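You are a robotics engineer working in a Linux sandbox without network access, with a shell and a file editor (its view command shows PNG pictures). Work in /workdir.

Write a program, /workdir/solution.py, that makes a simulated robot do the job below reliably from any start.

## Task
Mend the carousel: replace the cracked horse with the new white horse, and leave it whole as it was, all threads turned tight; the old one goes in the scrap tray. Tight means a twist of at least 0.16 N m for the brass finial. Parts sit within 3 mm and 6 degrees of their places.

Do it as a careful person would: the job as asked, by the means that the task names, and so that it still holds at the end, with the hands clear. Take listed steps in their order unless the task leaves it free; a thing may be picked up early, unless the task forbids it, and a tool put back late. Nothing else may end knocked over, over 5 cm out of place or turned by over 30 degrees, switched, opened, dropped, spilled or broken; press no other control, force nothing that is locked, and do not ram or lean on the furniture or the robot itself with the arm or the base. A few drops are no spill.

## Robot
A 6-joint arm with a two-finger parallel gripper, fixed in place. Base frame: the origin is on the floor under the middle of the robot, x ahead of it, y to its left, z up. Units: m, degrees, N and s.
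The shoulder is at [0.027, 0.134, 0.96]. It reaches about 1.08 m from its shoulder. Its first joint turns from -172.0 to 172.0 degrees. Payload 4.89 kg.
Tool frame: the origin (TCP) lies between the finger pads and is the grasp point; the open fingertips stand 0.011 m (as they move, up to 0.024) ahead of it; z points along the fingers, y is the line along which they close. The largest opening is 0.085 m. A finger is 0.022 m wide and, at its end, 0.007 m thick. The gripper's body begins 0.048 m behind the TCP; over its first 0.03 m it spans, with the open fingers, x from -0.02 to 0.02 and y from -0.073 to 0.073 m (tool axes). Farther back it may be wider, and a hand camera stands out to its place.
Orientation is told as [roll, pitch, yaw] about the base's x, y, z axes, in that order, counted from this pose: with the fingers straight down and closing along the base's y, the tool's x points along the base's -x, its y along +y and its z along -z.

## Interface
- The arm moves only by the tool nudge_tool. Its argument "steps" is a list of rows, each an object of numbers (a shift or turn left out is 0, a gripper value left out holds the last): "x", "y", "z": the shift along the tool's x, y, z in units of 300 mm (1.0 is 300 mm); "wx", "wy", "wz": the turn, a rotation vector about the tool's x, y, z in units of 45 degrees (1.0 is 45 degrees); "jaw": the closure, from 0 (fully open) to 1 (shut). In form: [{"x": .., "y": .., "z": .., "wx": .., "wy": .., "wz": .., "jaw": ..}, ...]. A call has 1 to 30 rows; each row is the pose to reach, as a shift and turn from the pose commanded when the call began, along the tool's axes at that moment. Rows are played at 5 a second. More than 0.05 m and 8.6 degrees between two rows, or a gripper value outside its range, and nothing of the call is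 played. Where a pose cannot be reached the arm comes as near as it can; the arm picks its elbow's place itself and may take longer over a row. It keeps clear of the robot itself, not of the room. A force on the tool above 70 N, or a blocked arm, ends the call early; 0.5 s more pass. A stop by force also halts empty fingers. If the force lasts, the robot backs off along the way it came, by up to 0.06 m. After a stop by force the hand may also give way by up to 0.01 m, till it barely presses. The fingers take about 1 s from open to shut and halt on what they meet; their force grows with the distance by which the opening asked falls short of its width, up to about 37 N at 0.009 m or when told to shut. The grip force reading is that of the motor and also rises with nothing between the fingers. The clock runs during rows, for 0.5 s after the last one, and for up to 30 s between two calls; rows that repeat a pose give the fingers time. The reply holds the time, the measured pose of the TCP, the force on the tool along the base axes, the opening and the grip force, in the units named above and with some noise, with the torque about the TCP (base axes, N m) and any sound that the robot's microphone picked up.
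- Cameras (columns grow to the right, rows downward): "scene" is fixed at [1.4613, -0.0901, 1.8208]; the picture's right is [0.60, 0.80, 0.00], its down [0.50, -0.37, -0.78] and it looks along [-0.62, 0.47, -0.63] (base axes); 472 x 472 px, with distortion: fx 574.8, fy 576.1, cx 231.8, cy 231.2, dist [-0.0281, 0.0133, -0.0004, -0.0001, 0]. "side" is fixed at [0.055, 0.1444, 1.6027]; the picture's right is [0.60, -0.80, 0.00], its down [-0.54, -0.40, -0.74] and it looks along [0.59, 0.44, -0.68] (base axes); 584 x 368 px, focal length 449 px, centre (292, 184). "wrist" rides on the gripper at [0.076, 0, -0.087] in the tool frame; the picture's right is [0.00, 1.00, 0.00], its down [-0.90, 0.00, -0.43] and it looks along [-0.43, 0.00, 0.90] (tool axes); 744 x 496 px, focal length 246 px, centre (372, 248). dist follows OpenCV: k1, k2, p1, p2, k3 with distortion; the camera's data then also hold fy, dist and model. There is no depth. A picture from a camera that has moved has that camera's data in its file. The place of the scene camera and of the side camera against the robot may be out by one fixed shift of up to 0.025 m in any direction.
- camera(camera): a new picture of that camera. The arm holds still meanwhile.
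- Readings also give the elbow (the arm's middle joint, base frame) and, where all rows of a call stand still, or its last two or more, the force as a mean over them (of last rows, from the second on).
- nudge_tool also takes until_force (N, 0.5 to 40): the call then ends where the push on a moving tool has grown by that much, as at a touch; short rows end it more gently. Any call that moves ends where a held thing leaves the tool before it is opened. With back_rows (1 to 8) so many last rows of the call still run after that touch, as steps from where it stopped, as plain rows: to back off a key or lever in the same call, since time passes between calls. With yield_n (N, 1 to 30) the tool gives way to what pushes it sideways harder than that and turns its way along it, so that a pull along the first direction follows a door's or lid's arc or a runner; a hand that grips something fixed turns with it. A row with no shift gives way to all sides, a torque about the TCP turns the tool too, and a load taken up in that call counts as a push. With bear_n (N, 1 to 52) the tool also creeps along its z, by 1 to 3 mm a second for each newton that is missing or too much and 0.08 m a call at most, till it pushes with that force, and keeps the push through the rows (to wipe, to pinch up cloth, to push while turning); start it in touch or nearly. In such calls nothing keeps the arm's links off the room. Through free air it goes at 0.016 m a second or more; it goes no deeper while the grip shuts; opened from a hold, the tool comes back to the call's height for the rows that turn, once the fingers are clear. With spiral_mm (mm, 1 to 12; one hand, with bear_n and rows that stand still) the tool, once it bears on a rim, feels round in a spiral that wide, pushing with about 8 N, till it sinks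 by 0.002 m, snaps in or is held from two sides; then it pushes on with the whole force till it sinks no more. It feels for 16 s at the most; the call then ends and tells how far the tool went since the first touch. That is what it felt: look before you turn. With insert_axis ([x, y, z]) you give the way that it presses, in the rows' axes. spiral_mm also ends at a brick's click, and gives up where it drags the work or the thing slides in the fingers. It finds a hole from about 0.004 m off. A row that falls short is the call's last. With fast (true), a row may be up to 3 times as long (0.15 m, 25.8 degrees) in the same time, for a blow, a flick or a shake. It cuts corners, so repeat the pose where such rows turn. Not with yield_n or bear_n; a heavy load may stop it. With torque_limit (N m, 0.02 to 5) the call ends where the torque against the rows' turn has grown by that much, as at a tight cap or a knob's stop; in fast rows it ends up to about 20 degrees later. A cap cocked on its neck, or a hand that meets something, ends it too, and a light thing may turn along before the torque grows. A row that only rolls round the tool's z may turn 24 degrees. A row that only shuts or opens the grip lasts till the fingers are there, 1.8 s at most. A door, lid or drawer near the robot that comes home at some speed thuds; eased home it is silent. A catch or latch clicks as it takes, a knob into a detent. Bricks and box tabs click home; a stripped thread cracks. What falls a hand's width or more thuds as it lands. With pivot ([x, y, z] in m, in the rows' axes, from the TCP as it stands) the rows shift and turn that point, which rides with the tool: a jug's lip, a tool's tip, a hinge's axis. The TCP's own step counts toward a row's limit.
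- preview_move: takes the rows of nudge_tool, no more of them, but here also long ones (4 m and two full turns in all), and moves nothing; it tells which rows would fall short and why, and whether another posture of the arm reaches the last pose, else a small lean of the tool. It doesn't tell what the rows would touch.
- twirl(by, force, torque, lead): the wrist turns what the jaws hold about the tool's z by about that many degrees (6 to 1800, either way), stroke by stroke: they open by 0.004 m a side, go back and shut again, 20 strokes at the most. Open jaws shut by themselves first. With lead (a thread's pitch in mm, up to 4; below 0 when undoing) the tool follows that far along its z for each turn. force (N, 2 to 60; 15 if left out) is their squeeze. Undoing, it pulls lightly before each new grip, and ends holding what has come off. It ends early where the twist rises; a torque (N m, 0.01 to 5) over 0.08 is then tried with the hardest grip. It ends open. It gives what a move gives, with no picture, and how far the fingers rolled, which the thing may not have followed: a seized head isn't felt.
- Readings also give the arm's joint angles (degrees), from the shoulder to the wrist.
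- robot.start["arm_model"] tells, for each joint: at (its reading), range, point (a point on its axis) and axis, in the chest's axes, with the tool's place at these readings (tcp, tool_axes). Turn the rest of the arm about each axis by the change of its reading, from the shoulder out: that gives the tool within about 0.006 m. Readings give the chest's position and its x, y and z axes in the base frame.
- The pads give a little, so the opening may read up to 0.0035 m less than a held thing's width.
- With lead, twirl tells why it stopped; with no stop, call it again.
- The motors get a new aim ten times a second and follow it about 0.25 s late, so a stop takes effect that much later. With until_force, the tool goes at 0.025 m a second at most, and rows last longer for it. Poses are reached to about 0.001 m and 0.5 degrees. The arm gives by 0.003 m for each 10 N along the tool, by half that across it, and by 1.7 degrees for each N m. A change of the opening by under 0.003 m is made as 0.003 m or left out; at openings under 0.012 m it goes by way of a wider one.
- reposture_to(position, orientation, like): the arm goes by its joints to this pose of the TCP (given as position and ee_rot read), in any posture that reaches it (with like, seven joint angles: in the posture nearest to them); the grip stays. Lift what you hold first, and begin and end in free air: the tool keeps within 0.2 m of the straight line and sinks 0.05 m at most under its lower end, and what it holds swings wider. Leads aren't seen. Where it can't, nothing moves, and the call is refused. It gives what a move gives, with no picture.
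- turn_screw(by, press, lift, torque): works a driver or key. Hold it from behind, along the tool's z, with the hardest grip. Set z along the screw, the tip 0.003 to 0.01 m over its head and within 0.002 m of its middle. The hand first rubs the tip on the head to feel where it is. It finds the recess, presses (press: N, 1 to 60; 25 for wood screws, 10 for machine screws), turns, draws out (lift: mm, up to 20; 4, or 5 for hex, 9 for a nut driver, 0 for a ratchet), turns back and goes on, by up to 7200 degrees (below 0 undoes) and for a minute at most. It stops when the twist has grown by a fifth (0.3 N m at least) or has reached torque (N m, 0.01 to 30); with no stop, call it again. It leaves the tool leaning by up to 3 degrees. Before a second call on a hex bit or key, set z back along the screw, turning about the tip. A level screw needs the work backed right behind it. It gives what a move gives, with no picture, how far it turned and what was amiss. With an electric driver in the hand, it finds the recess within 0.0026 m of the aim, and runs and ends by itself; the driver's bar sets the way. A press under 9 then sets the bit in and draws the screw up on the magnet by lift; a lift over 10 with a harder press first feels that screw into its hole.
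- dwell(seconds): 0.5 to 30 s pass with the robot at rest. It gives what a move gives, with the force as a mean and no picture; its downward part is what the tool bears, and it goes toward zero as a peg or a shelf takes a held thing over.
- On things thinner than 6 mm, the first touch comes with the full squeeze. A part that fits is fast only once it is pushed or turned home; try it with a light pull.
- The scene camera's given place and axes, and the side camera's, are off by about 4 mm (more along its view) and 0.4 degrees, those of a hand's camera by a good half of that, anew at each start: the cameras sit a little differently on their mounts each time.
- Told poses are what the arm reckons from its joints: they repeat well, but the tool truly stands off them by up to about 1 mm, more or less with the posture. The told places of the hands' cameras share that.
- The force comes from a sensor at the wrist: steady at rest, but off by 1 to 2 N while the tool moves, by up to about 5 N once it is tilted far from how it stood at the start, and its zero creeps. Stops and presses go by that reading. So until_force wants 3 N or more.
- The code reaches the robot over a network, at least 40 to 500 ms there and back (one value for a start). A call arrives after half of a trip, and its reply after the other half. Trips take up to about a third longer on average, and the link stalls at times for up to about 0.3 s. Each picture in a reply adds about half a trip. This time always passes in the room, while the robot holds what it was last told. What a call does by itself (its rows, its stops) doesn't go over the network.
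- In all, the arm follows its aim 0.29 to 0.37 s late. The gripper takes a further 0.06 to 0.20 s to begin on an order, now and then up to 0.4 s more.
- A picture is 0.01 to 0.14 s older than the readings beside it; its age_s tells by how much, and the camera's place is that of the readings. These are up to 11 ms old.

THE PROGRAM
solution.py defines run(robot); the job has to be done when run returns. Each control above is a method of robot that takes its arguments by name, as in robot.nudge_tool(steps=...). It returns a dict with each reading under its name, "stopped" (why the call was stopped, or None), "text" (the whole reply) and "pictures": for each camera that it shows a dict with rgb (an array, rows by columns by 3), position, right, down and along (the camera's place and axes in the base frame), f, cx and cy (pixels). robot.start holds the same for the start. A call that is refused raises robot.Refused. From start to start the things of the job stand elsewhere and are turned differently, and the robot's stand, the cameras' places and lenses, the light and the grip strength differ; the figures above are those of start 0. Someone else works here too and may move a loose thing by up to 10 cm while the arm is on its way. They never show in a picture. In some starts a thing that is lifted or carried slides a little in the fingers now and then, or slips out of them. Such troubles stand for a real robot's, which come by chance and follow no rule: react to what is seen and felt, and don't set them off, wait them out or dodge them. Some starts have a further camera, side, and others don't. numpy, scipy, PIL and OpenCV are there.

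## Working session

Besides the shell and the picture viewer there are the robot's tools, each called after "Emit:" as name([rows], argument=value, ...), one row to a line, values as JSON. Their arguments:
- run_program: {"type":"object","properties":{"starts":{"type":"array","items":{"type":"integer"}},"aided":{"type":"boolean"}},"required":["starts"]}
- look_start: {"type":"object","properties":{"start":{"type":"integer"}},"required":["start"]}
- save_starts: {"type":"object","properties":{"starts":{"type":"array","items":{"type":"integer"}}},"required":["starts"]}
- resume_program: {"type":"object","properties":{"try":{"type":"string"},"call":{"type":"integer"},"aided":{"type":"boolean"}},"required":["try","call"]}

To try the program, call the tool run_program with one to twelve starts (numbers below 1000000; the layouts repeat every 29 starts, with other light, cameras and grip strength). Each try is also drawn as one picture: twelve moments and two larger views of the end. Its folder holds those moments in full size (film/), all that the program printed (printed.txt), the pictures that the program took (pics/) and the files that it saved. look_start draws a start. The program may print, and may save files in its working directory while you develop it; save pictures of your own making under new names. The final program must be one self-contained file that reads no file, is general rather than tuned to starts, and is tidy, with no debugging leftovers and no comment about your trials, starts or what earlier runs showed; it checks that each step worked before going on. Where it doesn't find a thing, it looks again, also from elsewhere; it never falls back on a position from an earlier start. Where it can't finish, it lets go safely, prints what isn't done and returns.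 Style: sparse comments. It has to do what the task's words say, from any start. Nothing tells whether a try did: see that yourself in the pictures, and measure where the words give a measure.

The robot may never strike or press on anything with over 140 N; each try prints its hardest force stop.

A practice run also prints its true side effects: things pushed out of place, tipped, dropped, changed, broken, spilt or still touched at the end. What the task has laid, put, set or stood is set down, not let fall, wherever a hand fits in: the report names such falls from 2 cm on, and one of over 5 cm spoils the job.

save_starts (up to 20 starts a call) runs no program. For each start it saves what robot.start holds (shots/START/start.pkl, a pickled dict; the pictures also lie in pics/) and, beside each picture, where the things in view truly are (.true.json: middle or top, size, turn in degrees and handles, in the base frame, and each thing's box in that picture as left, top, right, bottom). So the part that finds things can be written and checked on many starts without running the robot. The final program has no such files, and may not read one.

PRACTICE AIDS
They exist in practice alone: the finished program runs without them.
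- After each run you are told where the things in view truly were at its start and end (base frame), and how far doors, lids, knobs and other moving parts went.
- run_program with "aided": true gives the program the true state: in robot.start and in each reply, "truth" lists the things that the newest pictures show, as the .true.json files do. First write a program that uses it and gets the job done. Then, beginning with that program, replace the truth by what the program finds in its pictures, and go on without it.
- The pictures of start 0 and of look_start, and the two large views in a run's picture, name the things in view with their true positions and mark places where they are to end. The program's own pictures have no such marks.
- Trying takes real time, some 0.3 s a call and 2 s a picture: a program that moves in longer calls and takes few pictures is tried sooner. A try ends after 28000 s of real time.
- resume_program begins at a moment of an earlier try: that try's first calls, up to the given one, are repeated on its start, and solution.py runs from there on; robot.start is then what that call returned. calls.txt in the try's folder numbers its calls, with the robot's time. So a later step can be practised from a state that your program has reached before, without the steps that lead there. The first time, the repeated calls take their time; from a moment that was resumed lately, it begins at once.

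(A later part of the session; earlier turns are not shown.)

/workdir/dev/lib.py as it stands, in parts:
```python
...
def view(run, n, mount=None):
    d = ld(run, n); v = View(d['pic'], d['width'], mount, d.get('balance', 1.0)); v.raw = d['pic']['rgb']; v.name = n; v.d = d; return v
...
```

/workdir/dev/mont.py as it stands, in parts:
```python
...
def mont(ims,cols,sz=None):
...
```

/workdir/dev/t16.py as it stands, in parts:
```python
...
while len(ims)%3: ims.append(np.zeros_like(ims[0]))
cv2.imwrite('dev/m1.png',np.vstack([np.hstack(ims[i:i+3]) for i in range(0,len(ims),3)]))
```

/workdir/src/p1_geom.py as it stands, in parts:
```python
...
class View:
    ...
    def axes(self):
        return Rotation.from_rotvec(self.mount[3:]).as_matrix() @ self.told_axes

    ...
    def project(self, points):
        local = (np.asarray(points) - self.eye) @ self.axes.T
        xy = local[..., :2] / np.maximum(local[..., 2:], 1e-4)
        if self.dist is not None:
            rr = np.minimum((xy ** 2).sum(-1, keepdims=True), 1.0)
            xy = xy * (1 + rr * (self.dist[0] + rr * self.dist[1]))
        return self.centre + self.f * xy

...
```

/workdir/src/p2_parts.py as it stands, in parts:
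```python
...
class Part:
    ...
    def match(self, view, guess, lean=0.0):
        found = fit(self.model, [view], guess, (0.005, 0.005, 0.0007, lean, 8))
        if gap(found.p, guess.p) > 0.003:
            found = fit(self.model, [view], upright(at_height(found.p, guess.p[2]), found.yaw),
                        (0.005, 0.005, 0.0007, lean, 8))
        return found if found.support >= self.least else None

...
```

Emit:
run_program(starts=[2,3,5,6,7,9,10,11,15,17,18,19], aided=true)

```text
start 2: the program ran to its end; ended at 276 s after 146 calls; force stops 0; side effects: carousel horse on the floor; carousel finial on the floor; picture: runs/018_start2/film.png
truly, at the start (base frame, m): carousel base middle [0.567, 0.539, 0.899], turned 7.0 degrees; white horse middle [0.73, 0.474, 0.855], turned 33.0 degrees; white horse middle [0.616, 0.546, 0.891], turned 97.0 degrees; white horse middle [0.56, 0.589, 0.891], turned -173.0 degrees; white horse middle [0.517, 0.532, 0.891], turned -83.0 degrees; striped canopy middle [0.567, 0.539, 0.961], turned 7.0 degrees; brass finial middle [0.567, 0.539, 1.004], turned 7.0 degrees; cracked horse middle [0.574, 0.49, 0.891], turned 7.0 degrees; scrap tray top [0.355, 0.515, 0.804], turned 0.0 degrees; tissue box middle [0.098, 0.579, 0.836], turned 18.0 degrees
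truly, at the end (base frame, m): carousel base middle [0.567, 0.539, 0.899], turned 7.0 degrees; white horse middle [0.875, -0.5, 0.007], turned -81.0 degrees; white horse middle [0.616, 0.546, 0.891], turned 97.0 degrees; white horse middle [0.559, 0.589, 0.891], turned -173.0 degrees; white horse middle [0.517, 0.532, 0.891], turned -86.0 degrees; striped canopy middle [0.439, 0.671, 0.831], turned 50.0 degrees; brass finial middle [0.245, 0.188, 0.015], turned -61.0 degrees; cracked horse middle [0.41, 0.404, 0.827], turned -177.0 degrees; scrap tray top [0.353, 0.509, 0.804], turned -2.0 degrees; scrap tray middle [0.353, 0.509, 0.817], turned -2.0 degrees; tissue box middle [0.098, 0.579, 0.836], turned 18.0 degrees; top wrapping sideboard drawer middle [0.45, 0.524, 0.63], slid to 0.0 (shut 0.0, open 0.308); wooden block middle [0.73, 0.473, 0.808], turned 33.0 degrees
truly, parts that move: top wrapping sideboard drawer slides from 0 (shut) to 308 (open) mm: 0 at the start, 0 to 0 on the way, 0 at the end
  
  #139 262.7 travel.go [0.4845, 0.4514, 1.1702] [0.1, 0.1, 66.9] F[-0.2, 0.5, 0.8] T0.00 w0.0448 g0 q6 -33  
LOOK v25 #140 262.7 look [0.4845, 0.4514, 1.1702] [0.1, 0.1, 66.9]
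RESULT canopy last [0.541 0.583 1.006] centre [0.566 0.539 0.8  ] tray [0.355 0.515 0.799] {'name': 'striped canopy', 'centre': [0.439, 0.671, 0.831], 'size': [0.149, 0.149, 0.055], 'yaw': 50.0, 'tilt': 145, 'foot_top_z': [0.764, 0.899]}
  #141 265.6 travel.go [0.4222, 0.6405, 1.0275] [0.0, -9.8, 60.6] F[0.0, -0.3, 0.2] T-0.01 w0.0448 g0 q6 -11  
LOOK v26 #142 265.6 look [0.4222, 0.6405, 1.0275] [0.0, -9.8, 60.6]
DATA canopy v26
  #143 269.7 travel.go [0.4618, 0.6449, 1.0281] [0.0, -9.9, 130.7] F[-0.8, 0.3, 0.8] T-0.01 w0.0448 g0 q6 -86  
LOOK v27 #144 269.7 look [0.4618, 0.6449, 1.0281] [0.0, -9.9, 130.7]
DATA canopy v27
  #145 275.6 travel.go [0.4044, 0.677, 1.028] [0.1, -9.9, -9.4] F[-0.5, 0.0, 0.0] T-0.01 w0.0448 g0 q6 65  
LOOK v28 #146 275.6 look [0.4044, 0.677, 1.028] [0.1, -9.9, -9.4]
DATA canopy v28

start 3: the program ran to its end; ended at 265 s after 149 calls; force stops 0; side effects: carousel horse on the floor; carousel horse old on the floor; carousel horse old was dropped, not set down; picture: runs/018_start3/film.png
truly, at the start (base frame, m): carousel base middle [0.535, 0.653, 0.899], turned -1.0 degrees; white horse middle [0.747, 0.613, 0.855], turned -30.0 degrees; white horse middle [0.585, 0.653, 0.891], turned 89.0 degrees; white horse middle [0.485, 0.653, 0.891], turned -91.0 degrees; striped canopy middle [0.535, 0.653, 0.961], turned -1.0 degrees; brass finial middle [0.535, 0.653, 1.004], turned -1.0 degrees; cracked horse middle [0.535, 0.603, 0.891], turned -1.0 degrees; scrap tray top [0.305, 0.665, 0.804], turned 0.0 degrees
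truly, at the end (base frame, m): carousel base middle [0.535, 0.654, 0.899], turned -1.0 degrees; white horse middle [0.532, -0.082, 0.007], turned -122.0 degrees; white horse middle [0.585, 0.654, 0.891], turned 89.0 degrees; white horse middle [0.537, 0.689, 0.896], turned 180.0 degrees; white horse middle [0.485, 0.653, 0.891], turned -96.0 degrees; striped canopy middle [0.551, 0.8, 0.831], turned 106.0 degrees; brass finial middle [0.478, 0.721, 0.809], turned 27.0 degrees; cracked horse middle [0.495, 0.525, 0.007], turned 59.0 degrees; scrap tray top [0.305, 0.665, 0.804], turned 0.0 degrees; scrap tray middle [0.305, 0.665, 0.817], turned 0.0 degrees; wooden block middle [0.746, 0.614, 0.808], turned -30.0 degrees; leaflet middle [0.857, 0.808, 0.933], turned 1.0 degrees; top wrapping sideboard drawer middle [0.4, 0.674, 0.63], slid to 0.0 (shut 0.0, open 0.308)
truly, parts that move: top wrapping sideboard drawer slides from 0 (shut) to 308 (open) mm: 0 at the start, 0 to 0 on the way, 0 at the end
canopy injected: the held thing left the tool
  #143 256.1 recover.feel [0.5315, 0.6488, 1.0744] [0.2, -14.8, 54.0] F[0.02, 1.19, 0.52] T-0.03 w0.0000 g28 q6 -10  
  #144 257.9 recover.jaws [0.5315, 0.6488, 1.0744] [0.2, -14.8, 54.0] F[0.01, 1.17, 0.52] T-0.04 w0.0240 g0 q6 -10  
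  #145 259.7 recover.go [0.5314, 0.6486, 1.1036] [0.2, -14.8, 54.0] F[0.1, 1.3, 0.4] T-0.03 w0.0240 g0 q6 -10  
  #146 261.6 travel.go [0.464, 0.5565, 1.1696] [-0.2, -0.2, 74.2] F[0.1, 0.8, 0.2] T0.00 w0.0448 g0 q6 -31  
LOOK v25 #147 261.6 look [0.464, 0.5565, 1.1696] [-0.2, -0.2, 74.2]
RESULT canopy last [0.535 0.653 1.009] centre [0.535 0.653 0.8  ] tray [0.305 0.664 0.8  ] {'name': 'striped canopy', 'centre': [0.551, 0.8, 0.831], 'size': [0.149, 0.149, 0.055], 'yaw': 106.0, 'tilt': 145, 'foot_top_z': [0.76, 0.902]}
  #148 264.6 travel.go [0.5022, 0.72, 1.0071] [-0.1, -28.1, 58.3] F[0.0, 1.2, 1.0] T-0.04 w0.0448 g0 q6 -9  
LOOK v26 #149 264.6 look [0.5022, 0.72, 1.0071] [-0.1, -28.1, 58.3]
DATA canopy v26

start 5: the program ran to its end; ended at 302 s after 162 calls; force stops 0; side effects: none; picture: runs/018_start5/film.png
truly, at the start (base frame, m): carousel base middle [0.47, 0.58, 0.899], turned 9.0 degrees; white horse middle [0.62, 0.542, 0.855], turned -11.0 degrees; white horse middle [0.519, 0.588, 0.891], turned 99.0 degrees; white horse middle [0.461, 0.629, 0.891], turned -171.0 degrees; white horse middle [0.42, 0.571, 0.891], turned -81.0 degrees; striped canopy middle [0.47, 0.58, 0.961], turned 9.0 degrees; brass finial middle [0.47, 0.58, 1.004], turned 9.0 degrees; cracked horse middle [0.478, 0.53, 0.891], turned 9.0 degrees; scrap tray top [0.255, 0.565, 0.804], turned 0.0 degrees
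truly, at the end (base frame, m): carousel base middle [0.47, 0.58, 0.899], turned 9.0 degrees; white horse middle [0.665, 0.467, 0.807], turned 98.0 degrees; white horse middle [0.519, 0.588, 0.891], turned 99.0 degrees; white horse middle [0.357, 0.567, 0.807], turned 169.0 degrees; white horse middle [0.42, 0.571, 0.891], turned -81.0 degrees; striped canopy middle [0.361, 0.759, 0.831], turned 72.0 degrees; brass finial middle [0.477, 0.74, 0.815], turned 101.0 degrees; cracked horse middle [0.314, 0.435, 0.827], turned -175.0 degrees; scrap tray top [0.245, 0.564, 0.804], turned 3.0 degrees; scrap tray middle [0.245, 0.564, 0.817], turned 3.0 degrees; tissue box middle [-0.002, 0.629, 0.836], turned 18.0 degrees; wooden block middle [0.619, 0.542, 0.808], turned -11.0 degrees; top wrapping sideboard drawer middle [0.35, 0.574, 0.63], slid to 0.0 (shut 0.0, open 0.308)
truly, parts that move: top wrapping sideboard drawer slides from 0 (shut) to 308 (open) mm: 0 at the start, 0 to 0 on the way, 0 at the end
#155 288.5 travel.go [0.3994, 0.4812, 1.17] [-0.5, -0.1, 74.6] F[-0.8, 0.0, 0.0] T0.03 w0.0448 g0 q6 -33  
LOOK v31 #156 288.5 look [0.3994, 0.4812, 1.17] [-0.5, -0.1, 74.6]
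RESULT canopy last [0.436 0.637 1.007] centre [0.47  0.579 0.8  ] tray [0.256 0.564 0.8  ] {'name': 'striped canopy', 'centre': [0.361, 0.759, 0.831], 'size': [0.149, 0.149, 0.055], 'yaw': 72.0, 'tilt': 145, 'foot_top_z': [0.748, 0.914]}
  #157 291.5 travel.go [0.348, 0.727, 1.0276] [-0.1, -10.1, 68.3] F[0.5, -0.3, -0.3] T0.04 w0.0448 g0 q6 -10  
LOOK v32 #158 291.5 look [0.348, 0.727, 1.0276] [-0.1, -10.1, 68.3]
DATA canopy v32
  #159 295.5 travel.go [0.3876, 0.7357, 1.0277] [-0.1, -10.0, 138.1] F[0.1, 0.1, 0.1] T0.04 w0.0448 g0 q6 -85  
LOOK v33 #160 295.5 look [0.3876, 0.7357, 1.0277] [-0.1, -10.0, 138.1]
DATA canopy v33
  #161 301.2 travel.go [0.326, 0.76, 1.0279] [-0.1, -10.2, -1.6] F[-0.3, -0.4, -0.2] T0.03 w0.0448 g0 q6 65  
LOOK v34 #162 301.2 look [0.326, 0.76, 1.0279] [-0.1, -10.2, -1.6]
DATA canopy v34

start 6: the program ran to its end; ended at 300 s after 159 calls; force stops 1, the hardest at 70 N; side effects: none; picture: runs/018_start6/film.png
truly, at the start (base frame, m): carousel base middle [0.56, 0.669, 0.899], turned 21.0 degrees; white horse middle [0.628, 0.486, 0.855], turned 3.0 degrees; white horse middle [0.607, 0.688, 0.891], turned 111.0 degrees; white horse middle [0.541, 0.715, 0.891], turned -159.0 degrees; white horse middle [0.514, 0.65, 0.891], turned -69.0 degrees; striped canopy middle [0.56, 0.669, 0.961], turned 21.0 degrees; brass finial middle [0.56, 0.669, 1.004], turned 21.0 degrees; cracked horse middle [0.579, 0.622, 0.891], turned 21.0 degrees; scrap tray top [0.355, 0.565, 0.804], turned 0.0 degrees
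truly, at the end (base frame, m): carousel base middle [0.56, 0.669, 0.899], turned 21.0 degrees; white horse middle [0.617, 0.549, 0.814], turned 5.0 degrees; white horse middle [0.606, 0.688, 0.891], turned 111.0 degrees; white horse middle [0.541, 0.715, 0.891], turned -159.0 degrees; white horse middle [0.514, 0.65, 0.891], turned -69.0 degrees; striped canopy middle [0.393, 0.724, 0.827], turned 33.0 degrees; brass finial middle [0.332, 0.827, 0.809], turned -7.0 degrees; cracked horse middle [0.682, 0.554, 0.807], turned 116.0 degrees; scrap tray top [0.355, 0.565, 0.804], turned 0.0 degrees; scrap tray middle [0.355, 0.565, 0.817], turned 0.0 degrees; tissue box middle [0.099, 0.629, 0.836], turned 18.0 degrees; wooden block middle [0.627, 0.486, 0.808], turned 3.0 degrees; top wrapping sideboard drawer middle [0.45, 0.574, 0.63], slid to 0.0 (shut 0.0, open 0.308)
truly, parts that move: top wrapping sideboard drawer slides from 0 (shut) to 308 (open) mm: 0 at the start, 0 to 0 on the way, 0 at the end
#153 286.9 look [0.488, 0.5716, 1.171] [0.2, -0.1, 73.0]
RESULT canopy last [0.447 0.73  0.973] centre [0.56  0.667 0.8  ] tray [0.353 0.565 0.8  ] {'name': 'striped canopy', 'centre': [0.393, 0.724, 0.827], 'size': [0.149, 0.149, 0.055], 'yaw': 33.0, 'tilt': 0, 'foot_top_z': [0.8, 0.855]}
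  #154 289.5 travel.go [0.3782, 0.692, 1.0233] [0.0, -9.7, 65.5] F[-0.2, -0.9, 0.5] T0.03 w0.0448 g0 q6 -11  ['stops so far: 1, the hardest at 70 N']
LOOK v30 #155 289.5 look [0.3782, 0.692, 1.0233] [0.0, -9.7, 65.5]
DATA canopy v30
  #156 293.6 travel.go [0.4181, 0.6988, 1.0234] [0.0, -10.1, 135.3] F[-0.7, -0.9, -0.1] T-0.03 w0.0448 g0 q6 -85  ['stops so far: 1, the hardest at 70 N']
LOOK v31 #157 293.6 look [0.4181, 0.6988, 1.0234] [0.0, -10.1, 135.3]
DATA canopy v31
  #158 299.4 travel.go [0.3584, 0.7267, 1.023] [0.0, -10.0, -4.6] F[-0.1, -0.6, 0.5] T0.03 w0.0448 g0 q6 65  ['stops so far: 1, the hardest at 70 N']
LOOK v32 #159 299.4 look [0.3584, 0.7267, 1.023] [0.0, -10.0, -4.6]
DATA canopy v32

start 7: the program ran to its end; ended at 293 s after 153 calls; force stops 0; side effects: none; picture: runs/018_start7/film.png
truly, at the start (base frame, m): carousel base middle [0.59, 0.6, 0.899], turned 8.0 degrees; white horse middle [0.781, 0.551, 0.855], turned -25.0 degrees; white horse middle [0.639, 0.608, 0.891], turned 98.0 degrees; white horse middle [0.581, 0.649, 0.891], turned -172.0 degrees; white horse middle [0.54, 0.592, 0.891], turned -82.0 degrees; striped canopy middle [0.59, 0.6, 0.961], turned 8.0 degrees; brass finial middle [0.59, 0.6, 1.004], turned 8.0 degrees; cracked horse middle [0.598, 0.55, 0.891], turned 8.0 degrees; scrap tray top [0.355, 0.615, 0.804], turned 0.0 degrees
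truly, at the end (base frame, m): carousel base middle [0.59, 0.6, 0.899], turned 8.0 degrees; white horse middle [0.682, 0.526, 0.807], turned -98.0 degrees; white horse middle [0.639, 0.608, 0.891], turned 98.0 degrees; white horse middle [0.581, 0.649, 0.891], turned -172.0 degrees; white horse middle [0.54, 0.591, 0.891], turned -82.0 degrees; striped canopy middle [0.534, 0.762, 0.827], turned 12.0 degrees; brass finial middle [0.303, 0.861, 0.813], turned 124.0 degrees; cracked horse middle [0.37, 0.487, 0.807], turned 84.0 degrees; scrap tray top [0.355, 0.615, 0.804], turned 0.0 degrees; scrap tray middle [0.355, 0.615, 0.817], turned 0.0 degrees; tissue box middle [0.099, 0.679, 0.836], turned 18.0 degrees; top wrapping sideboard drawer middle [0.45, 0.624, 0.63], slid to 0.0 (shut 0.0, open 0.308)
truly, parts that move: top wrapping sideboard drawer slides from 0 (shut) to 308 (open) mm: 0 at the start, 0 to 0 on the way, 0 at the end
 #146 278.5 travel.go [0.5111, 0.5088, 1.1713] [-0.1, -0.2, 68.1] F[0.4, 0.4, 0.2] T0.01 w0.0448 g0 q6 -31  
LOOK v30 #147 278.5 look [0.5111, 0.5088, 1.1713] [-0.1, -0.2, 68.1]
RESULT canopy last [0.544 0.726 0.973] centre [0.591 0.598 0.8  ] tray [0.357 0.614 0.8  ] {'name': 'striped canopy', 'centre': [0.534, 0.762, 0.827], 'size': [0.149, 0.149, 0.055], 'yaw': 12.0, 'tilt': 0, 'foot_top_z': [0.8, 0.855]}
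  #148 281.6 travel.go [0.5148, 0.732, 1.0236] [-0.1, -9.7, 58.4] F[0.1, -0.4, 0.1] T0.02 w0.0448 g0 q6 -10  
LOOK v31 #149 281.6 look [0.5148, 0.732, 1.0236] [-0.1, -9.7, 58.4]
DATA canopy v31
  #150 285.9 travel.go [0.5918, 0.688, 1.0032] [0.1, -28.0, 128.2] F[0.9, 0.3, 0.3] T0.04 w0.0448 g0 q6 -93  
LOOK v32 #151 285.9 look [0.5918, 0.688, 1.0032] [0.1, -28.0, 128.2]
DATA canopy v32
  #152 292.3 travel.go [0.4422, 0.7817, 1.003] [-0.3, -28.1, -11.7] F[-0.2, -0.8, 0.1] T0.11 w0.0448 g0 q6 72  
LOOK v33 #153 292.3 look [0.4422, 0.7817, 1.003] [-0.3, -28.1, -11.7]
DATA canopy v33

start 9: the program ran to its end; ended at 270 s after 149 calls; force stops 0; side effects: carousel horse old on the floor; carousel horse old was dropped, not set down; picture: runs/018_start9/film.png
truly, at the start (base frame, m): carousel base middle [0.522, 0.709, 0.899], turned 23.0 degrees; white horse middle [0.74, 0.655, 0.855], turned -22.0 degrees; white horse middle [0.568, 0.73, 0.891], turned 113.0 degrees; white horse middle [0.476, 0.689, 0.891], turned -67.0 degrees; striped canopy middle [0.522, 0.709, 0.961], turned 23.0 degrees; brass finial middle [0.522, 0.709, 1.004], turned 23.0 degrees; cracked horse middle [0.542, 0.664, 0.891], turned 23.0 degrees; scrap tray top [0.305, 0.715, 0.804], turned 0.0 degrees
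truly, at the end (base frame, m): carousel base middle [0.522, 0.71, 0.899], turned 23.0 degrees; white horse middle [0.74, 0.655, 0.855], turned -22.0 degrees; white horse middle [0.568, 0.73, 0.891], turned 113.0 degrees; white horse middle [0.496, 0.758, 0.892], turned -157.0 degrees; white horse middle [0.476, 0.689, 0.891], turned -67.0 degrees; striped canopy middle [0.431, 0.869, 0.827], turned 38.0 degrees; brass finial middle [0.335, 0.783, 0.813], turned 4.0 degrees; cracked horse middle [0.427, 0.435, 0.007], turned 41.0 degrees; scrap tray top [0.29, 0.713, 0.804], turned 3.0 degrees; scrap tray middle [0.29, 0.713, 0.817], turned 3.0 degrees; top wrapping sideboard drawer middle [0.4, 0.724, 0.63], slid to 0.0 (shut 0.0, open 0.308); tissue box middle [0.048, 0.779, 0.836], turned 18.0 degrees; wooden block middle [0.739, 0.655, 0.808], turned -22.0 degrees
truly, parts that move: top wrapping sideboard drawer slides from 0 (shut) to 308 (open) mm: 0 at the start, 0 to 0 on the way, 0 at the end
njected: the held thing left the tool
  #143 261.9 recover.feel [0.4871, 0.7481, 1.0714] [-0.3, -15.3, 60.1] F[-1.08, 0.35, -0.15] T-0.01 w0.0000 g26 q6 -9  
  #144 263.3 recover.jaws [0.4871, 0.7481, 1.0714] [-0.3, -15.3, 60.1] F[-1.06, 0.35, -0.15] T-0.02 w0.0239 g0 q6 -9  
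  #145 265.1 recover.go [0.4872, 0.7483, 1.1012] [-0.3, -15.3, 60.1] F[-0.9, -0.3, -0.8] T0.00 w0.0239 g0 q6 -9  
  #146 266.8 travel.go [0.4586, 0.6098, 1.1705] [0.0, 0.1, 76.7] F[0.1, 0.7, 0.4] T0.02 w0.0448 g0 q6 -30  
LOOK v26 #147 266.8 look [0.4586, 0.6098, 1.1705] [0.0, 0.1, 76.7]
RESULT canopy last [0.49  0.753 1.006] centre [0.523 0.71  0.8  ] tray [0.305 0.716 0.8  ] {'name': 'striped canopy', 'centre': [0.431, 0.869, 0.827], 'size': [0.149, 0.149, 0.055], 'yaw': 38.0, 'tilt': 180, 'foot_top_z': [0.8, 0.855]}
  #148 269.8 travel.go [0.3936, 0.7824, 1.0035] [0.3, -27.8, 66.8] F[-0.6, -0.3, -1.0] T0.02 w0.0448 g0 q6 -9  
LOOK v27 #149 269.8 look [0.3936, 0.7824, 1.0035] [0.3, -27.8, 66.8]
DATA canopy v27

start 10: the program ran to its end; ended at 262 s after 148 calls; force stops 0; side effects: carousel horse old on the floor; carousel horse old was dropped, not set down; picture: runs/018_start10/film.png
truly, at the start (base frame, m): carousel base middle [0.475, 0.674, 0.899], turned 20.0 degrees; white horse middle [0.649, 0.604, 0.855], turned -34.0 degrees; white horse middle [0.522, 0.692, 0.891], turned 110.0 degrees; white horse middle [0.457, 0.72, 0.891], turned -160.0 degrees; white horse middle [0.428, 0.656, 0.891], turned -70.0 degrees; striped canopy middle [0.475, 0.674, 0.961], turned 20.0 degrees; brass finial middle [0.475, 0.674, 1.004], turned 20.0 degrees; cracked horse middle [0.493, 0.627, 0.891], turned 20.0 degrees; scrap tray top [0.255, 0.665, 0.804], turned 0.0 degrees
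truly, at the end (base frame, m): carousel base middle [0.475, 0.674, 0.899], turned 20.0 degrees; white horse middle [0.649, 0.604, 0.855], turned -34.0 degrees; white horse middle [0.522, 0.692, 0.891], turned 110.0 degrees; white horse middle [0.457, 0.72, 0.891], turned -160.0 degrees; white horse middle [0.428, 0.656, 0.891], turned -70.0 degrees; striped canopy middle [0.408, 0.851, 0.827], turned 27.0 degrees; brass finial middle [0.377, 0.739, 0.815], turned -171.0 degrees; cracked horse middle [0.133, 0.295, 0.007], turned -99.0 degrees; scrap tray top [0.255, 0.665, 0.804], turned 0.0 degrees; scrap tray middle [0.255, 0.665, 0.817], turned 0.0 degrees; wooden block middle [0.648, 0.605, 0.808], turned -34.0 degrees; top wrapping sideboard drawer middle [0.35, 0.674, 0.63], slid to -0.0 (shut 0.0, open 0.308); leaflet middle [0.8, 0.808, 0.933], turned 0.0 degrees
truly, parts that move: top wrapping sideboard drawer slides from 0 (shut) to 308 (open) mm: 0 at the start, 0 to 0 on the way, -0 at the end
opy injected: the held thing left the tool
  #142 252.7 recover.feel [0.4119, 0.8328, 0.9864] [0.3, -15.1, 67.0] F[-0.9, -0.99, -0.2] T0.01 w0.0000 g30 q6 -9  
  #143 254.0 recover.jaws [0.412, 0.8328, 0.9864] [0.3, -15.1, 67.0] F[-0.91, -1.01, -0.24] T0.00 w0.0239 g0 q6 -9  
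  #144 255.5 recover.go [0.4116, 0.8326, 1.0165] [0.3, -15.1, 67.0] F[-1.3, -0.8, 0.3] T-0.03 w0.0239 g0 q6 -9  
  #145 258.7 travel.go [0.4114, 0.5714, 1.171] [-0.1, 0.0, 78.4] F[-0.3, -0.5, -0.7] T0.01 w0.0448 g0 q6 -31  
LOOK v27 #146 258.7 look [0.4114, 0.5714, 1.171] [-0.1, 0.0, 78.4]
RESULT canopy last [0.414 0.839 0.921] centre [0.475 0.673 0.8  ] tray [0.256 0.665 0.8  ] {'name': 'striped canopy', 'centre': [0.408, 0.851, 0.827], 'size': [0.149, 0.149, 0.055], 'yaw': 27.0, 'tilt': 0, 'foot_top_z': [0.8, 0.855]}
  #147 261.6 travel.go [0.3942, 0.8194, 1.024] [-0.2, -10.0, 67.8] F[-1.2, -0.6, 0.5] T-0.01 w0.0448 g0 q6 -9  
LOOK v28 #148 261.6 look [0.3942, 0.8194, 1.024] [-0.2, -10.0, 67.8]
DATA canopy v28

start 11: the program ran to its end; ended at 273 s after 159 calls; force stops 0; side effects: none; picture: runs/018_start11/film.png
truly, at the start (base frame, m): carousel base middle [0.477, 0.629, 0.899], turned -10.0 degrees; white horse middle [0.655, 0.584, 0.855], turned -24.0 degrees; white horse middle [0.526, 0.622, 0.891], turned 80.0 degrees; white horse middle [0.484, 0.679, 0.891], turned 170.0 degrees; white horse middle [0.427, 0.637, 0.891], turned -100.0 degrees; striped canopy middle [0.477, 0.629, 0.961], turned -10.0 degrees; brass finial middle [0.477, 0.629, 1.004], turned -10.0 degrees; cracked horse middle [0.469, 0.58, 0.891], turned -10.0 degrees; scrap tray top [0.255, 0.615, 0.804], turned 0.0 degrees; scrap tray middle [0.255, 0.615, 0.817], turned 0.0 degrees
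truly, at the end (base frame, m): carousel base middle [0.476, 0.629, 0.899], turned -10.0 degrees; white horse middle [0.469, 0.58, 0.891], turned -10.0 degrees; white horse middle [0.526, 0.622, 0.891], turned 80.0 degrees; white horse middle [0.484, 0.679, 0.891], turned 170.0 degrees; white horse middle [0.427, 0.637, 0.891], turned -100.0 degrees; striped canopy middle [0.379, 0.789, 0.827], turned -7.0 degrees; brass finial middle [0.357, 0.68, 0.815], turned 157.0 degrees; cracked horse middle [0.294, 0.518, 0.827], turned 173.0 degrees; scrap tray top [0.254, 0.615, 0.804], turned 0.0 degrees; scrap tray middle [0.254, 0.615, 0.817], turned 0.0 degrees; tissue box middle [-0.002, 0.679, 0.836], turned 18.0 degrees; top wrapping sideboard drawer middle [0.35, 0.624, 0.63], slid to 0.0 (shut 0.0, open 0.308); wooden block middle [0.653, 0.585, 0.808], turned -24.0 degrees
truly, parts that move: top wrapping sideboard drawer slides from 0 (shut) to 308 (open) mm: 0 at the start, 0 to 0 on the way, 0 at the end
 travel.go [0.4103, 0.5293, 1.1704] [0.1, -0.2, 76.6] F[-0.8, -0.5, -0.6] T-0.01 w0.0448 g0 q6 -32  
LOOK v29 #153 260.6 look [0.4103, 0.5293, 1.1704] [0.1, -0.2, 76.6]
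RESULT canopy last [0.381 0.788 0.82 ] centre [0.476 0.629 0.8  ] tray [0.25  0.614 0.8  ] {'name': 'striped canopy', 'centre': [0.379, 0.789, 0.827], 'size': [0.149, 0.149, 0.055], 'yaw': -7.0, 'tilt': 0, 'foot_top_z': [0.8, 0.855]}
  #154 263.4 travel.go [0.3663, 0.7565, 1.0234] [-0.1, -10.0, 68.1] F[-0.6, -0.7, -0.3] T-0.01 w0.0448 g0 q6 -10  
LOOK v30 #155 263.4 look [0.3663, 0.7565, 1.0234] [-0.1, -10.0, 68.1]
DATA canopy v30
  #156 267.3 travel.go [0.405, 0.7658, 1.0234] [0.1, -9.9, 138.0] F[-1.0, -1.1, -0.3] T-0.03 w0.0448 g0 q6 -84  
LOOK v31 #157 267.3 look [0.405, 0.7658, 1.0234] [0.1, -9.9, 138.0]
DATA canopy v31
  #158 272.9 travel.go [0.3442, 0.7906, 1.0239] [-0.3, -10.0, -2.1] F[-0.4, 0.1, -0.4] T0.01 w0.0448 g0 q6 66  
LOOK v32 #159 272.9 look [0.3442, 0.7906, 1.0239] [-0.3, -10.0, -2.1]
DATA canopy v32

start 15: the program ran to its end; ended at 284 s after 148 calls; force stops 0; side effects: carousel horse on the floor; carousel horse old on the floor; carousel horse old was dropped, not set down; picture: runs/018_start15/film.png
truly, at the start (base frame, m): carousel base middle [0.424, 0.555, 0.899], turned 14.0 degrees; white horse middle [0.591, 0.492, 0.855], turned 2.0 degrees; white horse middle [0.472, 0.568, 0.891], turned 104.0 degrees; white horse middle [0.411, 0.603, 0.891], turned -166.0 degrees; white horse middle [0.376, 0.542, 0.891], turned -76.0 degrees; striped canopy middle [0.424, 0.555, 0.961], turned 14.0 degrees; brass finial middle [0.424, 0.555, 1.004], turned 14.0 degrees; cracked horse middle [0.437, 0.507, 0.891], turned 14.0 degrees; scrap tray top [0.205, 0.565, 0.804], turned 0.0 degrees
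truly, at the end (base frame, m): carousel base middle [0.424, 0.555, 0.899], turned 14.0 degrees; white horse middle [0.54, 0.217, 0.007], turned 167.0 degrees; white horse middle [0.472, 0.568, 0.891], turned 104.0 degrees; white horse middle [0.411, 0.603, 0.891], turned -166.0 degrees; white horse middle [0.376, 0.542, 0.891], turned -76.0 degrees; striped canopy middle [0.349, 0.753, 0.827], turned 24.0 degrees; brass finial middle [0.524, 0.757, 0.815], turned 164.0 degrees; cracked horse middle [0.169, 0.408, 0.007], turned 78.0 degrees; scrap tray top [0.205, 0.565, 0.804], turned 0.0 degrees; scrap tray middle [0.205, 0.565, 0.817], turned 0.0 degrees; top wrapping sideboard drawer middle [0.3, 0.574, 0.63], slid to 0.0 (shut 0.0, open 0.308); wooden block middle [0.59, 0.492, 0.808], turned 2.0 degrees; tissue box middle [-0.052, 0.629, 0.836], turned 18.0 degrees
truly, parts that move: top wrapping sideboard drawer slides from 0 (shut) to 308 (open) mm: 0 at the start, 0 to 0 on the way, 0 at the end
 
  #141 269.9 travel.go [0.3575, 0.4549, 1.1697] [0.1, -0.1, 76.6] F[0.3, 0.2, -0.1] T-0.01 w0.0447 g0 q6 -34  
LOOK v25 #142 269.9 look [0.3575, 0.4549, 1.1697] [0.1, -0.1, 76.6]
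RESULT canopy last [0.366 0.725 0.878] centre [0.424 0.555 0.8  ] tray [0.204 0.566 0.8  ] {'name': 'striped canopy', 'centre': [0.349, 0.753, 0.827], 'size': [0.149, 0.149, 0.055], 'yaw': 24.0, 'tilt': 0, 'foot_top_z': [0.8, 0.855]}
  #143 273.4 travel.go [0.3373, 0.7203, 1.0241] [0.2, -9.8, 68.7] F[0.6, -0.1, 0.3] T0.02 w0.0447 g0 q6 -10  
LOOK v26 #144 273.4 look [0.3373, 0.7203, 1.0241] [0.2, -9.8, 68.7]
DATA canopy v26
  #145 277.6 travel.go [0.3756, 0.7308, 1.0241] [0.1, -9.8, 139.1] F[-0.1, -0.1, 0.3] T0.02 w0.0447 g0 q6 -85  
LOOK v27 #146 277.6 look [0.3756, 0.7308, 1.0241] [0.1, -9.8, 139.1]
DATA canopy v27
  #147 283.7 travel.go [0.3143, 0.7537, 1.024] [0.1, -10.0, -1.0] F[1.0, -0.7, 0.4] T0.02 w0.0447 g0 q6 65  
LOOK v28 #148 283.7 look [0.3143, 0.7537, 1.024] [0.1, -10.0, -1.0]
DATA canopy v28

start 17: the program ran to its end; ended at 313 s after 160 calls; force stops 0; side effects: none; picture: runs/018_start17/film.png
truly, at the start (base frame, m): carousel base middle [0.462, 0.596, 0.899], turned -19.0 degrees; white horse middle [0.704, 0.581, 0.855], turned -3.0 degrees; white horse middle [0.509, 0.581, 0.891], turned 71.0 degrees; white horse middle [0.478, 0.644, 0.891], turned 161.0 degrees; white horse middle [0.414, 0.612, 0.891], turned -109.0 degrees; striped canopy middle [0.462, 0.596, 0.961], turned -19.0 degrees; brass finial middle [0.462, 0.596, 1.004], turned -19.0 degrees; cracked horse middle [0.446, 0.549, 0.891], turned -19.0 degrees; scrap tray top [0.255, 0.615, 0.804], turned 0.0 degrees; scrap tray middle [0.255, 0.615, 0.817], turned 0.0 degrees
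truly, at the end (base frame, m): carousel base middle [0.462, 0.596, 0.899], turned -19.0 degrees; white horse middle [0.704, 0.581, 0.855], turned -3.0 degrees; white horse middle [0.509, 0.581, 0.891], turned 71.0 degrees; white horse middle [0.477, 0.644, 0.891], turned 161.0 degrees; white horse middle [0.414, 0.612, 0.891], turned -109.0 degrees; striped canopy middle [0.421, 0.764, 0.827], turned -38.0 degrees; brass finial middle [0.579, 0.569, 0.815], turned 79.0 degrees; cracked horse middle [0.302, 0.584, 0.811], turned -7.0 degrees; scrap tray top [0.255, 0.615, 0.804], turned 0.0 degrees; scrap tray middle [0.255, 0.615, 0.817], turned 0.0 degrees; top wrapping sideboard drawer middle [0.35, 0.624, 0.63], slid to 0.0 (shut 0.0, open 0.308); wooden block middle [0.703, 0.581, 0.808], turned -3.0 degrees; tissue box middle [-0.001, 0.679, 0.836], turned 18.0 degrees
truly, parts that move: top wrapping sideboard drawer slides from 0 (shut) to 308 (open) mm: 0 at the start, 0 to 0 on the way, 0 at the end
299.1 travel.go [0.3968, 0.4967, 1.1696] [0.0, -0.2, 76.0] F[-1.1, 0.5, -0.3] T0.02 w0.0447 g0 q6 -33  
LOOK v31 #154 299.1 look [0.3968, 0.4967, 1.1696] [0.0, -0.2, 76.0]
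RESULT canopy last [0.425 0.734 0.974] centre [0.463 0.596 0.8  ] tray [0.256 0.613 0.8  ] {'name': 'striped canopy', 'centre': [0.421, 0.764, 0.827], 'size': [0.149, 0.149, 0.055], 'yaw': -38.0, 'tilt': 0, 'foot_top_z': [0.8, 0.855]}
  #155 302.4 travel.go [0.4066, 0.7324, 1.0236] [0.1, -10.0, 64.5] F[-1.2, 0.5, -0.6] T0.02 w0.0447 g0 q6 -10  
LOOK v32 #156 302.4 look [0.4066, 0.7324, 1.0236] [0.1, -10.0, 64.5]
DATA canopy v32
  #157 306.5 travel.go [0.4455, 0.7394, 1.0235] [0.2, -10.0, 134.6] F[-0.7, 0.4, -0.4] T0.03 w0.0447 g0 q6 -84  
LOOK v33 #158 306.5 look [0.4455, 0.7394, 1.0235] [0.2, -10.0, 134.6]
DATA canopy v33
  #159 312.5 travel.go [0.3867, 0.7673, 1.0235] [0.0, -10.0, -5.2] F[-2.0, 0.8, -0.3] T0.01 w0.0447 g0 q6 65  
LOOK v34 #160 312.5 look [0.3867, 0.7673, 1.0235] [0.0, -10.0, -5.2]
DATA canopy v34

start 18: the program ran to its end; ended at 289 s after 157 calls; force stops 0; side effects: none; picture: runs/018_start18/film.png
truly, at the start (base frame, m): carousel base middle [0.458, 0.594, 0.899], turned 5.0 degrees; white horse middle [0.645, 0.502, 0.855], turned -30.0 degrees; white horse middle [0.508, 0.6, 0.891], turned 95.0 degrees; white horse middle [0.452, 0.644, 0.891], turned -175.0 degrees; white horse middle [0.408, 0.588, 0.891], turned -85.0 degrees; striped canopy middle [0.458, 0.594, 0.961], turned 5.0 degrees; brass finial middle [0.458, 0.594, 1.004], turned 5.0 degrees; cracked horse middle [0.464, 0.544, 0.891], turned 5.0 degrees; scrap tray top [0.255, 0.565, 0.804], turned 0.0 degrees
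truly, at the end (base frame, m): carousel base middle [0.458, 0.594, 0.899], turned 5.0 degrees; white horse middle [0.644, 0.502, 0.855], turned -30.0 degrees; white horse middle [0.508, 0.6, 0.891], turned 95.0 degrees; white horse middle [0.452, 0.644, 0.891], turned -175.0 degrees; white horse middle [0.408, 0.588, 0.891], turned -85.0 degrees; striped canopy middle [0.373, 0.729, 0.827], turned 16.0 degrees; brass finial middle [0.53, 0.64, 0.809], turned -57.0 degrees; cracked horse middle [0.277, 0.436, 0.807], turned 101.0 degrees; scrap tray top [0.255, 0.565, 0.804], turned 0.0 degrees; scrap tray middle [0.255, 0.565, 0.817], turned 0.0 degrees; tissue box middle [-0.002, 0.629, 0.836], turned 18.0 degrees; top wrapping sideboard drawer middle [0.35, 0.574, 0.63], slid to 0.0 (shut 0.0, open 0.308); wooden block middle [0.644, 0.503, 0.808], turned -30.0 degrees
truly, parts that move: top wrapping sideboard drawer slides from 0 (shut) to 308 (open) mm: 0 at the start, 0 to 0 on the way, 0 at the end
  
  #150 276.2 travel.go [0.3907, 0.4947, 1.1699] [0.1, -0.3, 76.2] F[0.4, 0.8, -0.2] T0.01 w0.0449 g0 q6 -33  
LOOK v30 #151 276.2 look [0.3907, 0.4947, 1.1699] [0.1, -0.3, 76.2]
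RESULT canopy last [0.394 0.693 0.99 ] centre [0.458 0.594 0.8  ] tray [0.254 0.564 0.8  ] {'name': 'striped canopy', 'centre': [0.373, 0.729, 0.827], 'size': [0.149, 0.149, 0.055], 'yaw': 16.0, 'tilt': 0, 'foot_top_z': [0.8, 0.855]}
  #152 278.9 travel.go [0.3589, 0.6972, 1.0237] [0.1, -9.8, 67.0] F[-0.5, 0.0, 0.6] T0.01 w0.0449 g0 q6 -11  
LOOK v31 #153 278.9 look [0.3589, 0.6972, 1.0237] [0.1, -9.8, 67.0]
DATA canopy v31
  #154 282.9 travel.go [0.3981, 0.7052, 1.024] [-0.1, -10.1, 136.7] F[0.3, -0.4, 0.2] T0.01 w0.0449 g0 q6 -85  
LOOK v32 #155 282.9 look [0.3981, 0.7052, 1.024] [-0.1, -10.1, 136.7]
DATA canopy v32
  #156 288.7 travel.go [0.338, 0.7302, 1.0234] [0.0, -10.1, -3.2] F[0.0, 0.1, 0.5] T0.01 w0.0449 g0 q6 65  
LOOK v33 #157 288.7 look [0.338, 0.7302, 1.0234] [0.0, -10.1, -3.2]
DATA canopy v33

start 19: the program ran to its end; ended at 296 s after 157 calls; force stops 0; side effects: none; picture: runs/018_start19/film.png
truly, at the start (base frame, m): carousel base middle [0.622, 0.593, 0.899], turned -30.0 degrees; white horse middle [0.858, 0.477, 0.855], turned -5.0 degrees; white horse middle [0.666, 0.569, 0.891], turned 60.0 degrees; white horse middle [0.646, 0.637, 0.891], turned 150.0 degrees; white horse middle [0.578, 0.617, 0.891], turned -120.0 degrees; striped canopy middle [0.622, 0.593, 0.961], turned -30.0 degrees; brass finial middle [0.622, 0.593, 1.004], turned -30.0 degrees; cracked horse middle [0.598, 0.549, 0.891], turned -30.0 degrees; scrap tray top [0.405, 0.515, 0.804], turned 0.0 degrees; scrap tray middle [0.405, 0.515, 0.817], turned 0.0 degrees; tissue box middle [0.148, 0.579, 0.836], turned 18.0 degrees
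truly, at the end (base frame, m): carousel base middle [0.622, 0.593, 0.899], turned -30.0 degrees; white horse middle [0.647, 0.452, 0.826], turned -32.0 degrees; white horse middle [0.666, 0.569, 0.891], turned 60.0 degrees; white horse middle [0.646, 0.637, 0.891], turned 150.0 degrees; white horse middle [0.578, 0.617, 0.891], turned -120.0 degrees; striped canopy middle [0.498, 0.691, 0.827], turned -15.0 degrees; brass finial middle [0.681, 0.489, 0.809], turned 139.0 degrees; cracked horse middle [0.455, 0.547, 0.811], turned 35.0 degrees; scrap tray top [0.405, 0.515, 0.804], turned 0.0 degrees; scrap tray middle [0.405, 0.515, 0.817], turned 0.0 degrees; tissue box middle [0.148, 0.579, 0.836], turned 18.0 degrees; top wrapping sideboard drawer middle [0.5, 0.524, 0.63], slid to 0.0 (shut 0.0, open 0.308)
truly, parts that move: top wrapping sideboard drawer slides from 0 (shut) to 308 (open) mm: 0 at the start, 0 to 0 on the way, 0 at the end
0 283.4 travel.go [0.5404, 0.5061, 1.1697] [0.3, 0.1, 66.7] F[-0.4, 0.5, -0.1] T0.00 w0.0447 g0 q6 -31  
LOOK v31 #151 283.4 look [0.5404, 0.5061, 1.1697] [0.3, 0.1, 66.7]
RESULT canopy last [0.517 0.66  0.99 ] centre [0.622 0.593 0.8  ] tray [0.404 0.515 0.8  ] {'name': 'striped canopy', 'centre': [0.498, 0.691, 0.827], 'size': [0.149, 0.149, 0.055], 'yaw': -15.0, 'tilt': 0, 'foot_top_z': [0.8, 0.855]}
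  #152 286.1 travel.go [0.4796, 0.6616, 1.0243] [0.0, -10.0, 57.7] F[-0.5, 0.0, -0.3] T0.02 w0.0447 g0 q6 -10  
LOOK v32 #153 286.1 look [0.4796, 0.6616, 1.0243] [0.0, -10.0, 57.7]
DATA canopy v32
  #154 290.0 travel.go [0.5193, 0.6635, 1.0231] [0.2, -10.2, 127.7] F[0.3, -0.1, 0.8] T0.00 w0.0447 g0 q6 -85  
LOOK v33 #155 290.0 look [0.5193, 0.6635, 1.0231] [0.2, -10.2, 127.7]
DATA canopy v33
  #156 295.7 travel.go [0.4643, 0.6987, 1.0241] [0.0, -9.9, -12.2] F[-0.9, -0.1, -0.2] T0.03 w0.0447 g0 q6 65  
LOOK v34 #157 295.7 look [0.4643, 0.6987, 1.0241] [0.0, -9.9, -12.2]
DATA canopy v34
```

```bash
cd /workdir; cat > dev/drops.py <<'E'
import sys,glob,re,ast
for part in ('finial','cracked horse','new horse','canopy'):
    print('==',part)
    for d in sorted(glob.glob(f'runs/{sys.argv[1]}_*'),key=lambda s:int(s.split('start')[1])):
        L=open(d+'/printed.txt').read().split('\n'); inj='real'
        for l in L:
            if l.startswith('INJECT '+part): inj=l[len('INJECT '+part):].split('[')[0][:50]
            if l.startswith('RESULT '+part):
                m=re.match(r'RESULT .* last \[(.*?)\] centre \[(.*?)\] tray \[(.*?)\] (.*)',l)
                la,c,t=[[float(x) for x in m.group(k).split()] for k in (1,2,3)]; r=ast.literal_eval(m.group(4))
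                edge=t[1]-0.13
                print(d[9:].ljust(8),'from edge %3.0f rc %3.0f h %3.0f'%((la[1]-edge)*1000,1000*((la[0]-c[0])**2+(la[1]-c[1])**2)**.5,(la[2]-0.8)*1000), ('-> d(%4.0f %4.0f) z %4.0f tilt %3d edge %3.0f'%((r['centre'][0]-la[0])*1000,(r['centre'][1]-la[1])*1000,(r['centre'][2]-0.8)*1000,r['tilt'],(r['centre'][1]-edge)*1000)) if r else None,inj)
E
python3 dev/drops.py 018; grep -h "TROUBLE" runs/018*/printed.txt | sort | uniq -c
```

```text
== finial
start2   from edge 113 rc  52 h 208 -> d(-291 -309) z -785 tilt   0 edge -196  row 8 of 24 remove_finial.park.carry.go 
start3   from edge 219 rc 146 h 110 -> d(  49  -33) z    9 tilt 123 edge 186  row 13 of 27 remove_finial.park.carry.go 
start5   from edge 275 rc 130 h 121 -> d( -13   33) z   15 tilt   0 edge 308  row 17 of 24 remove_finial.park.carry.go 
start6   from edge 176 rc  65 h 197 -> d(-197  216) z    9 tilt 123 edge 392  row 10 of 24 remove_finial.park.carry.go 
start7   from edge 140 rc  38 h 208 -> d(-259  237) z   13 tilt  90 edge 377  row 2 of 29 remove_finial.park.carry.go 
start9   from edge 211 rc 181 h  84 -> d(  23  -11) z   50 tilt   0 edge 200  row 15 of 30 remove_finial.park.carry.go 
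start10  from edge 215 rc 131 h 121 -> d(   9  -10) z   15 tilt   0 edge 205  row 12 of 27 remove_finial.park.carry.go 
start11  from edge 169 rc  48 h 208 -> d( -78   26) z   15 tilt   0 edge 195  row 3 of 29 remove_finial.park.carry.go 
start15  from edge 200 rc  84 h 181 -> d(  76  122) z   15 tilt   0 edge 322  row 9 of 23 remove_finial.park.carry.go 
start17  from edge  80 rc 136 h 143 -> d( -14    4) z   15 tilt   0 edge  84  row 18 of 27 remove_finial.park.carry.go 
start18  from edge 185 rc  27 h 208 -> d(  68   19) z    9 tilt 123 edge 204  row 2 of 23 remove_finial.park.carry.go 
start19  from edge 102 rc 142 h 127 -> d( -35    2) z    9 tilt 123 edge 104  row 20 of 23 remove_finial.park.carry.go 
== cracked horse
start2   from edge  28 rc 161 h  52 -> d( -56   -9) z   27 tilt 119 edge  19  row 6 of 20 scrap_old.round_carousel.carry.go 
start3   from edge  -4 rc 128 h  20 -> d(  -5   -5) z -793 tilt  90 edge  -9  row 1 of 21 scrap_old.round_carousel.carry.go 
start5   from edge  18 rc 161 h  20 -> d( -56  -17) z   27 tilt 119 edge   1  row 5 of 22 scrap_old.round_carousel.carry.go 
start6   from edge 106 rc 129 h 151 -> d( 103   13) z    7 tilt  90 edge 119  row 5 of 26 scrap_old.round_carousel.carry.go 
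start7   from edge  18 rc 193 h  53 -> d( -54  -15) z    7 tilt  89 edge   3  row 10 of 23 scrap_old.round_carousel.carry.go 
start9   from edge  48 rc 191 h  52 -> d(  80 -199) z -793 tilt  90 edge -151  row 11 of 22 scrap_old.round_carousel.carry.go 
start10  from edge   9 rc 168 h  19 -> d(-234 -249) z -793 tilt  90 edge -240  row 7 of 23 scrap_old.round_carousel.carry.go 
start11  from edge  33 rc 168 h  53 -> d( -57    1) z   27 tilt 119 edge  34  row 6 of 20 scrap_old.round_carousel.carry.go 
start15  from edge  10 rc 175 h  20 -> d(-116  -38) z -793 tilt  90 edge -28  row 8 of 23 scrap_old.round_carousel.carry.go 
start17  from edge  88 rc 191 h  21 -> d(  30   13) z   11 tilt  90 edge 101  row 10 of 18 scrap_old.round_carousel.carry.go 
start18  from edge  36 rc 157 h  53 -> d( -84  -34) z    7 tilt  90 edge   2  row 6 of 20 scrap_old.round_carousel.carry.go 
start19  from edge 122 rc 220 h  20 -> d(  36   40) z   11 tilt  90 edge 162  row 14 of 21 scrap_old.round_carousel.carry.go 
== new horse
start2   from edge  39 rc 137 h  21 -> d( 235 -924) z -793 tilt  90 edge -885  row 5 of 15 fit_new.round_carousel.carry.go 
start3   from edge -11 rc 144 h  20 -> d( -66 -605) z -793 tilt  90 edge -616  row 7 of 17 fit_new.round_carousel.carry.go 
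start5   from edge  43 rc 128 h  20 -> d( 118  -10) z    7 tilt  90 edge  33  row 5 of 15 fit_new.round_carousel.carry.go 
start6   from edge 104 rc 137 h  31 -> d(  10   11) z   14 tilt 103 edge 115  row 2 of 10 fit_new.round_carousel.carry.go 
start7   from edge   5 rc 110 h  64 -> d(  73   37) z    7 tilt  90 edge  42  row 14 of 16 fit_new.round_carousel.carry.go 
start9   from edge  43 rc 204 h  31 -> d(  30   26) z   55 tilt   0 edge  69  row 0 of 16 fit_new.round_carousel.carry.go 
start10  from edge  69 rc 187 h  25 -> d(   0    0) z   55 tilt   0 edge  69  row 2 of 5 fit_new.take_new.go 
start15  from edge  71 rc  49 h  63 -> d( 105 -290) z -793 tilt  90 edge -219  row 2 of 5 fit_new.go 
start17  from edge  36 rc 217 h  31 -> d(  38   62) z   55 tilt   0 edge  98  row 1 of 20 fit_new.round_carousel.carry.go 
start18  from edge  69 rc 206 h  24 -> d(   1   -1) z   55 tilt   0 edge  68  row 2 of 5 fit_new.take_new.go 
start19  from edge 112 rc 111 h  63 -> d(  80  -45) z   26 tilt  76 edge  67  row 20 of 24 fit_new.round_carousel.carry.go 
== canopy
start2   from edge 198 rc  51 h 206 -> d(-102   88) z   31 tilt 145 edge 286  row 12 of 20 close_canopy.carry.go 
start3   from edge 119 rc   0 h 209 -> d(  16  147) z   31 tilt 145 edge 266  row 15 of 19 close_canopy.carry.go 
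start5   from edge 203 rc  67 h 207 -> d( -75  122) z   31 tilt 145 edge 325  row 11 of 20 close_canopy.carry.go 
start6   from edge 295 rc 129 h 173 -> d( -54   -6) z   27 tilt   0 edge 289  row 6 of 20 close_canopy.carry.go 
start7   from edge 242 rc 136 h 173 -> d( -10   36) z   27 tilt   0 edge 278  row 6 of 20 close_canopy.carry.go 
start9   from edge 167 rc  54 h 206 -> d( -59  116) z   27 tilt 180 edge 283  row 13 of 21 close_canopy.carry.go 
start10  from edge 304 rc 177 h 121 -> d(  -6   12) z   27 tilt   0 edge 316  row 1 of 19 close_canopy.carry.go 
start11  from edge 304 rc 185 h  20 -> d(  -2    1) z   27 tilt   0 edge 305 real
start15  from edge 289 rc 180 h  78 -> d( -17   28) z   27 tilt   0 edge 317  row 1 of 20 close_canopy.carry.go 
start17  from edge 251 rc 143 h 174 -> d(  -4   30) z   27 tilt   0 edge 281  row 5 of 19 close_canopy.carry.go 
start18  from edge 259 rc 118 h 190 -> d( -21   36) z   27 tilt   0 edge 295  row 6 of 19 close_canopy.carry.go 
start19  from edge 275 rc 125 h 190 -> d( -19   31) z   27 tilt   0 edge 306  row 6 of 19 close_canopy.carry.go 
     11 TROUBLE close_canopy injected: the held thing left the tool
      1 TROUBLE close_canopy stopped in row 4: the held thing left the tool; the commanded pose is now the measured one
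     11 TROUBLE fit_new injected: the held thing left the tool
     12 TROUBLE remove_finial injected: the held thing left the tool
     12 TROUBLE scrap_old injected: the held thing left the tool
```

```bash
cd /workdir; cat > dev/data.py <<'E'
from dev.lib import *
import re, ast
KEY = {'canopy': 'striped canopy', 'finial': 'brass finial', 'cracked horse': 'cracked horse', 'new horse': 'white horse'}
def samples(tag, part):
    out=[]
    for d in sorted(glob.glob(f'/workdir/runs/{tag}_*'),key=lambda s:int(s.split('start')[1])):
        run=os.path.basename(d); L=open(d+'/printed.txt').read().split('\n'); cur=None; lastv=None
        for l in L:
            if l.startswith('LOOK'): lastv=l.split()[1]
            if l.startswith('RESULT '+part):
                m=re.match(r'RESULT .* last \[(.*?)\] centre \[(.*?)\] tray \[(.*?)\] (.*)',l)
                la,c,t=[np.array([float(x) for x in m.group(k).split()]) for k in (1,2,3)]
                cur=dict(run=run,last=la,centre=c,tray=t,true=ast.literal_eval(m.group(4)),over=lastv,near=[]); out.append(cur)
            if l.startswith('DATA '+part): cur['near'].append(l.split()[-1])
    return [s for s in out if s['near']]
def V(run,n): return view(run,n,ld(run,n)['mount'])
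def crop(v,p,r,size=200,img=None):
    c=v.project(np.array(p)); d=(np.array(p)-v.eye)@v.axes[2]; h=246*r/d; s=size/2/h
    M=np.array([[s,0,-(c[0]-h)*s],[0,s,-(c[1]-h)*s]])
    im=cv2.warpAffine(np.ascontiguousarray((v.raw if img is None else img)[...,::-1]),M,(size,size),flags=cv2.INTER_CUBIC)[::-1,::-1].copy()
    return im
if __name__=='__main__':
    part=sys.argv[2]; r=float(sys.argv[3]); ims=[]
    for s in samples(sys.argv[1],part):
        for n in ([s['over']]+s['near']+[None]*3)[:4]:
            im=crop(V(s['run'],n),s['true']['centre'],r,160) if n else np.zeros((160,160,3),np.uint8)
            cv2.putText(im,'%s %s t%d'%(s['run'][9:],n,s['true']['tilt']),(2,12),0,0.4,(0,255,255),1); ims.append(im)
    cv2.imwrite('dev/m1.png',mont(ims,8))
E
python3 -m dev.data 018 finial 0.035; cp dev/m1.png dev/m2.png; python3 -m dev.data 018 "cracked horse" 0.08; cp dev/m1.png dev/m3.png;  python3 -m dev.data 018 "new horse" 0.08; python3 -c "
import cv2,numpy as np
cv2.imwrite('dev/m1.png',np.vstack([cv2.imread('dev/m3.png'),cv2.imread('dev/m1.png')]))"
```

```text
(no output)
```

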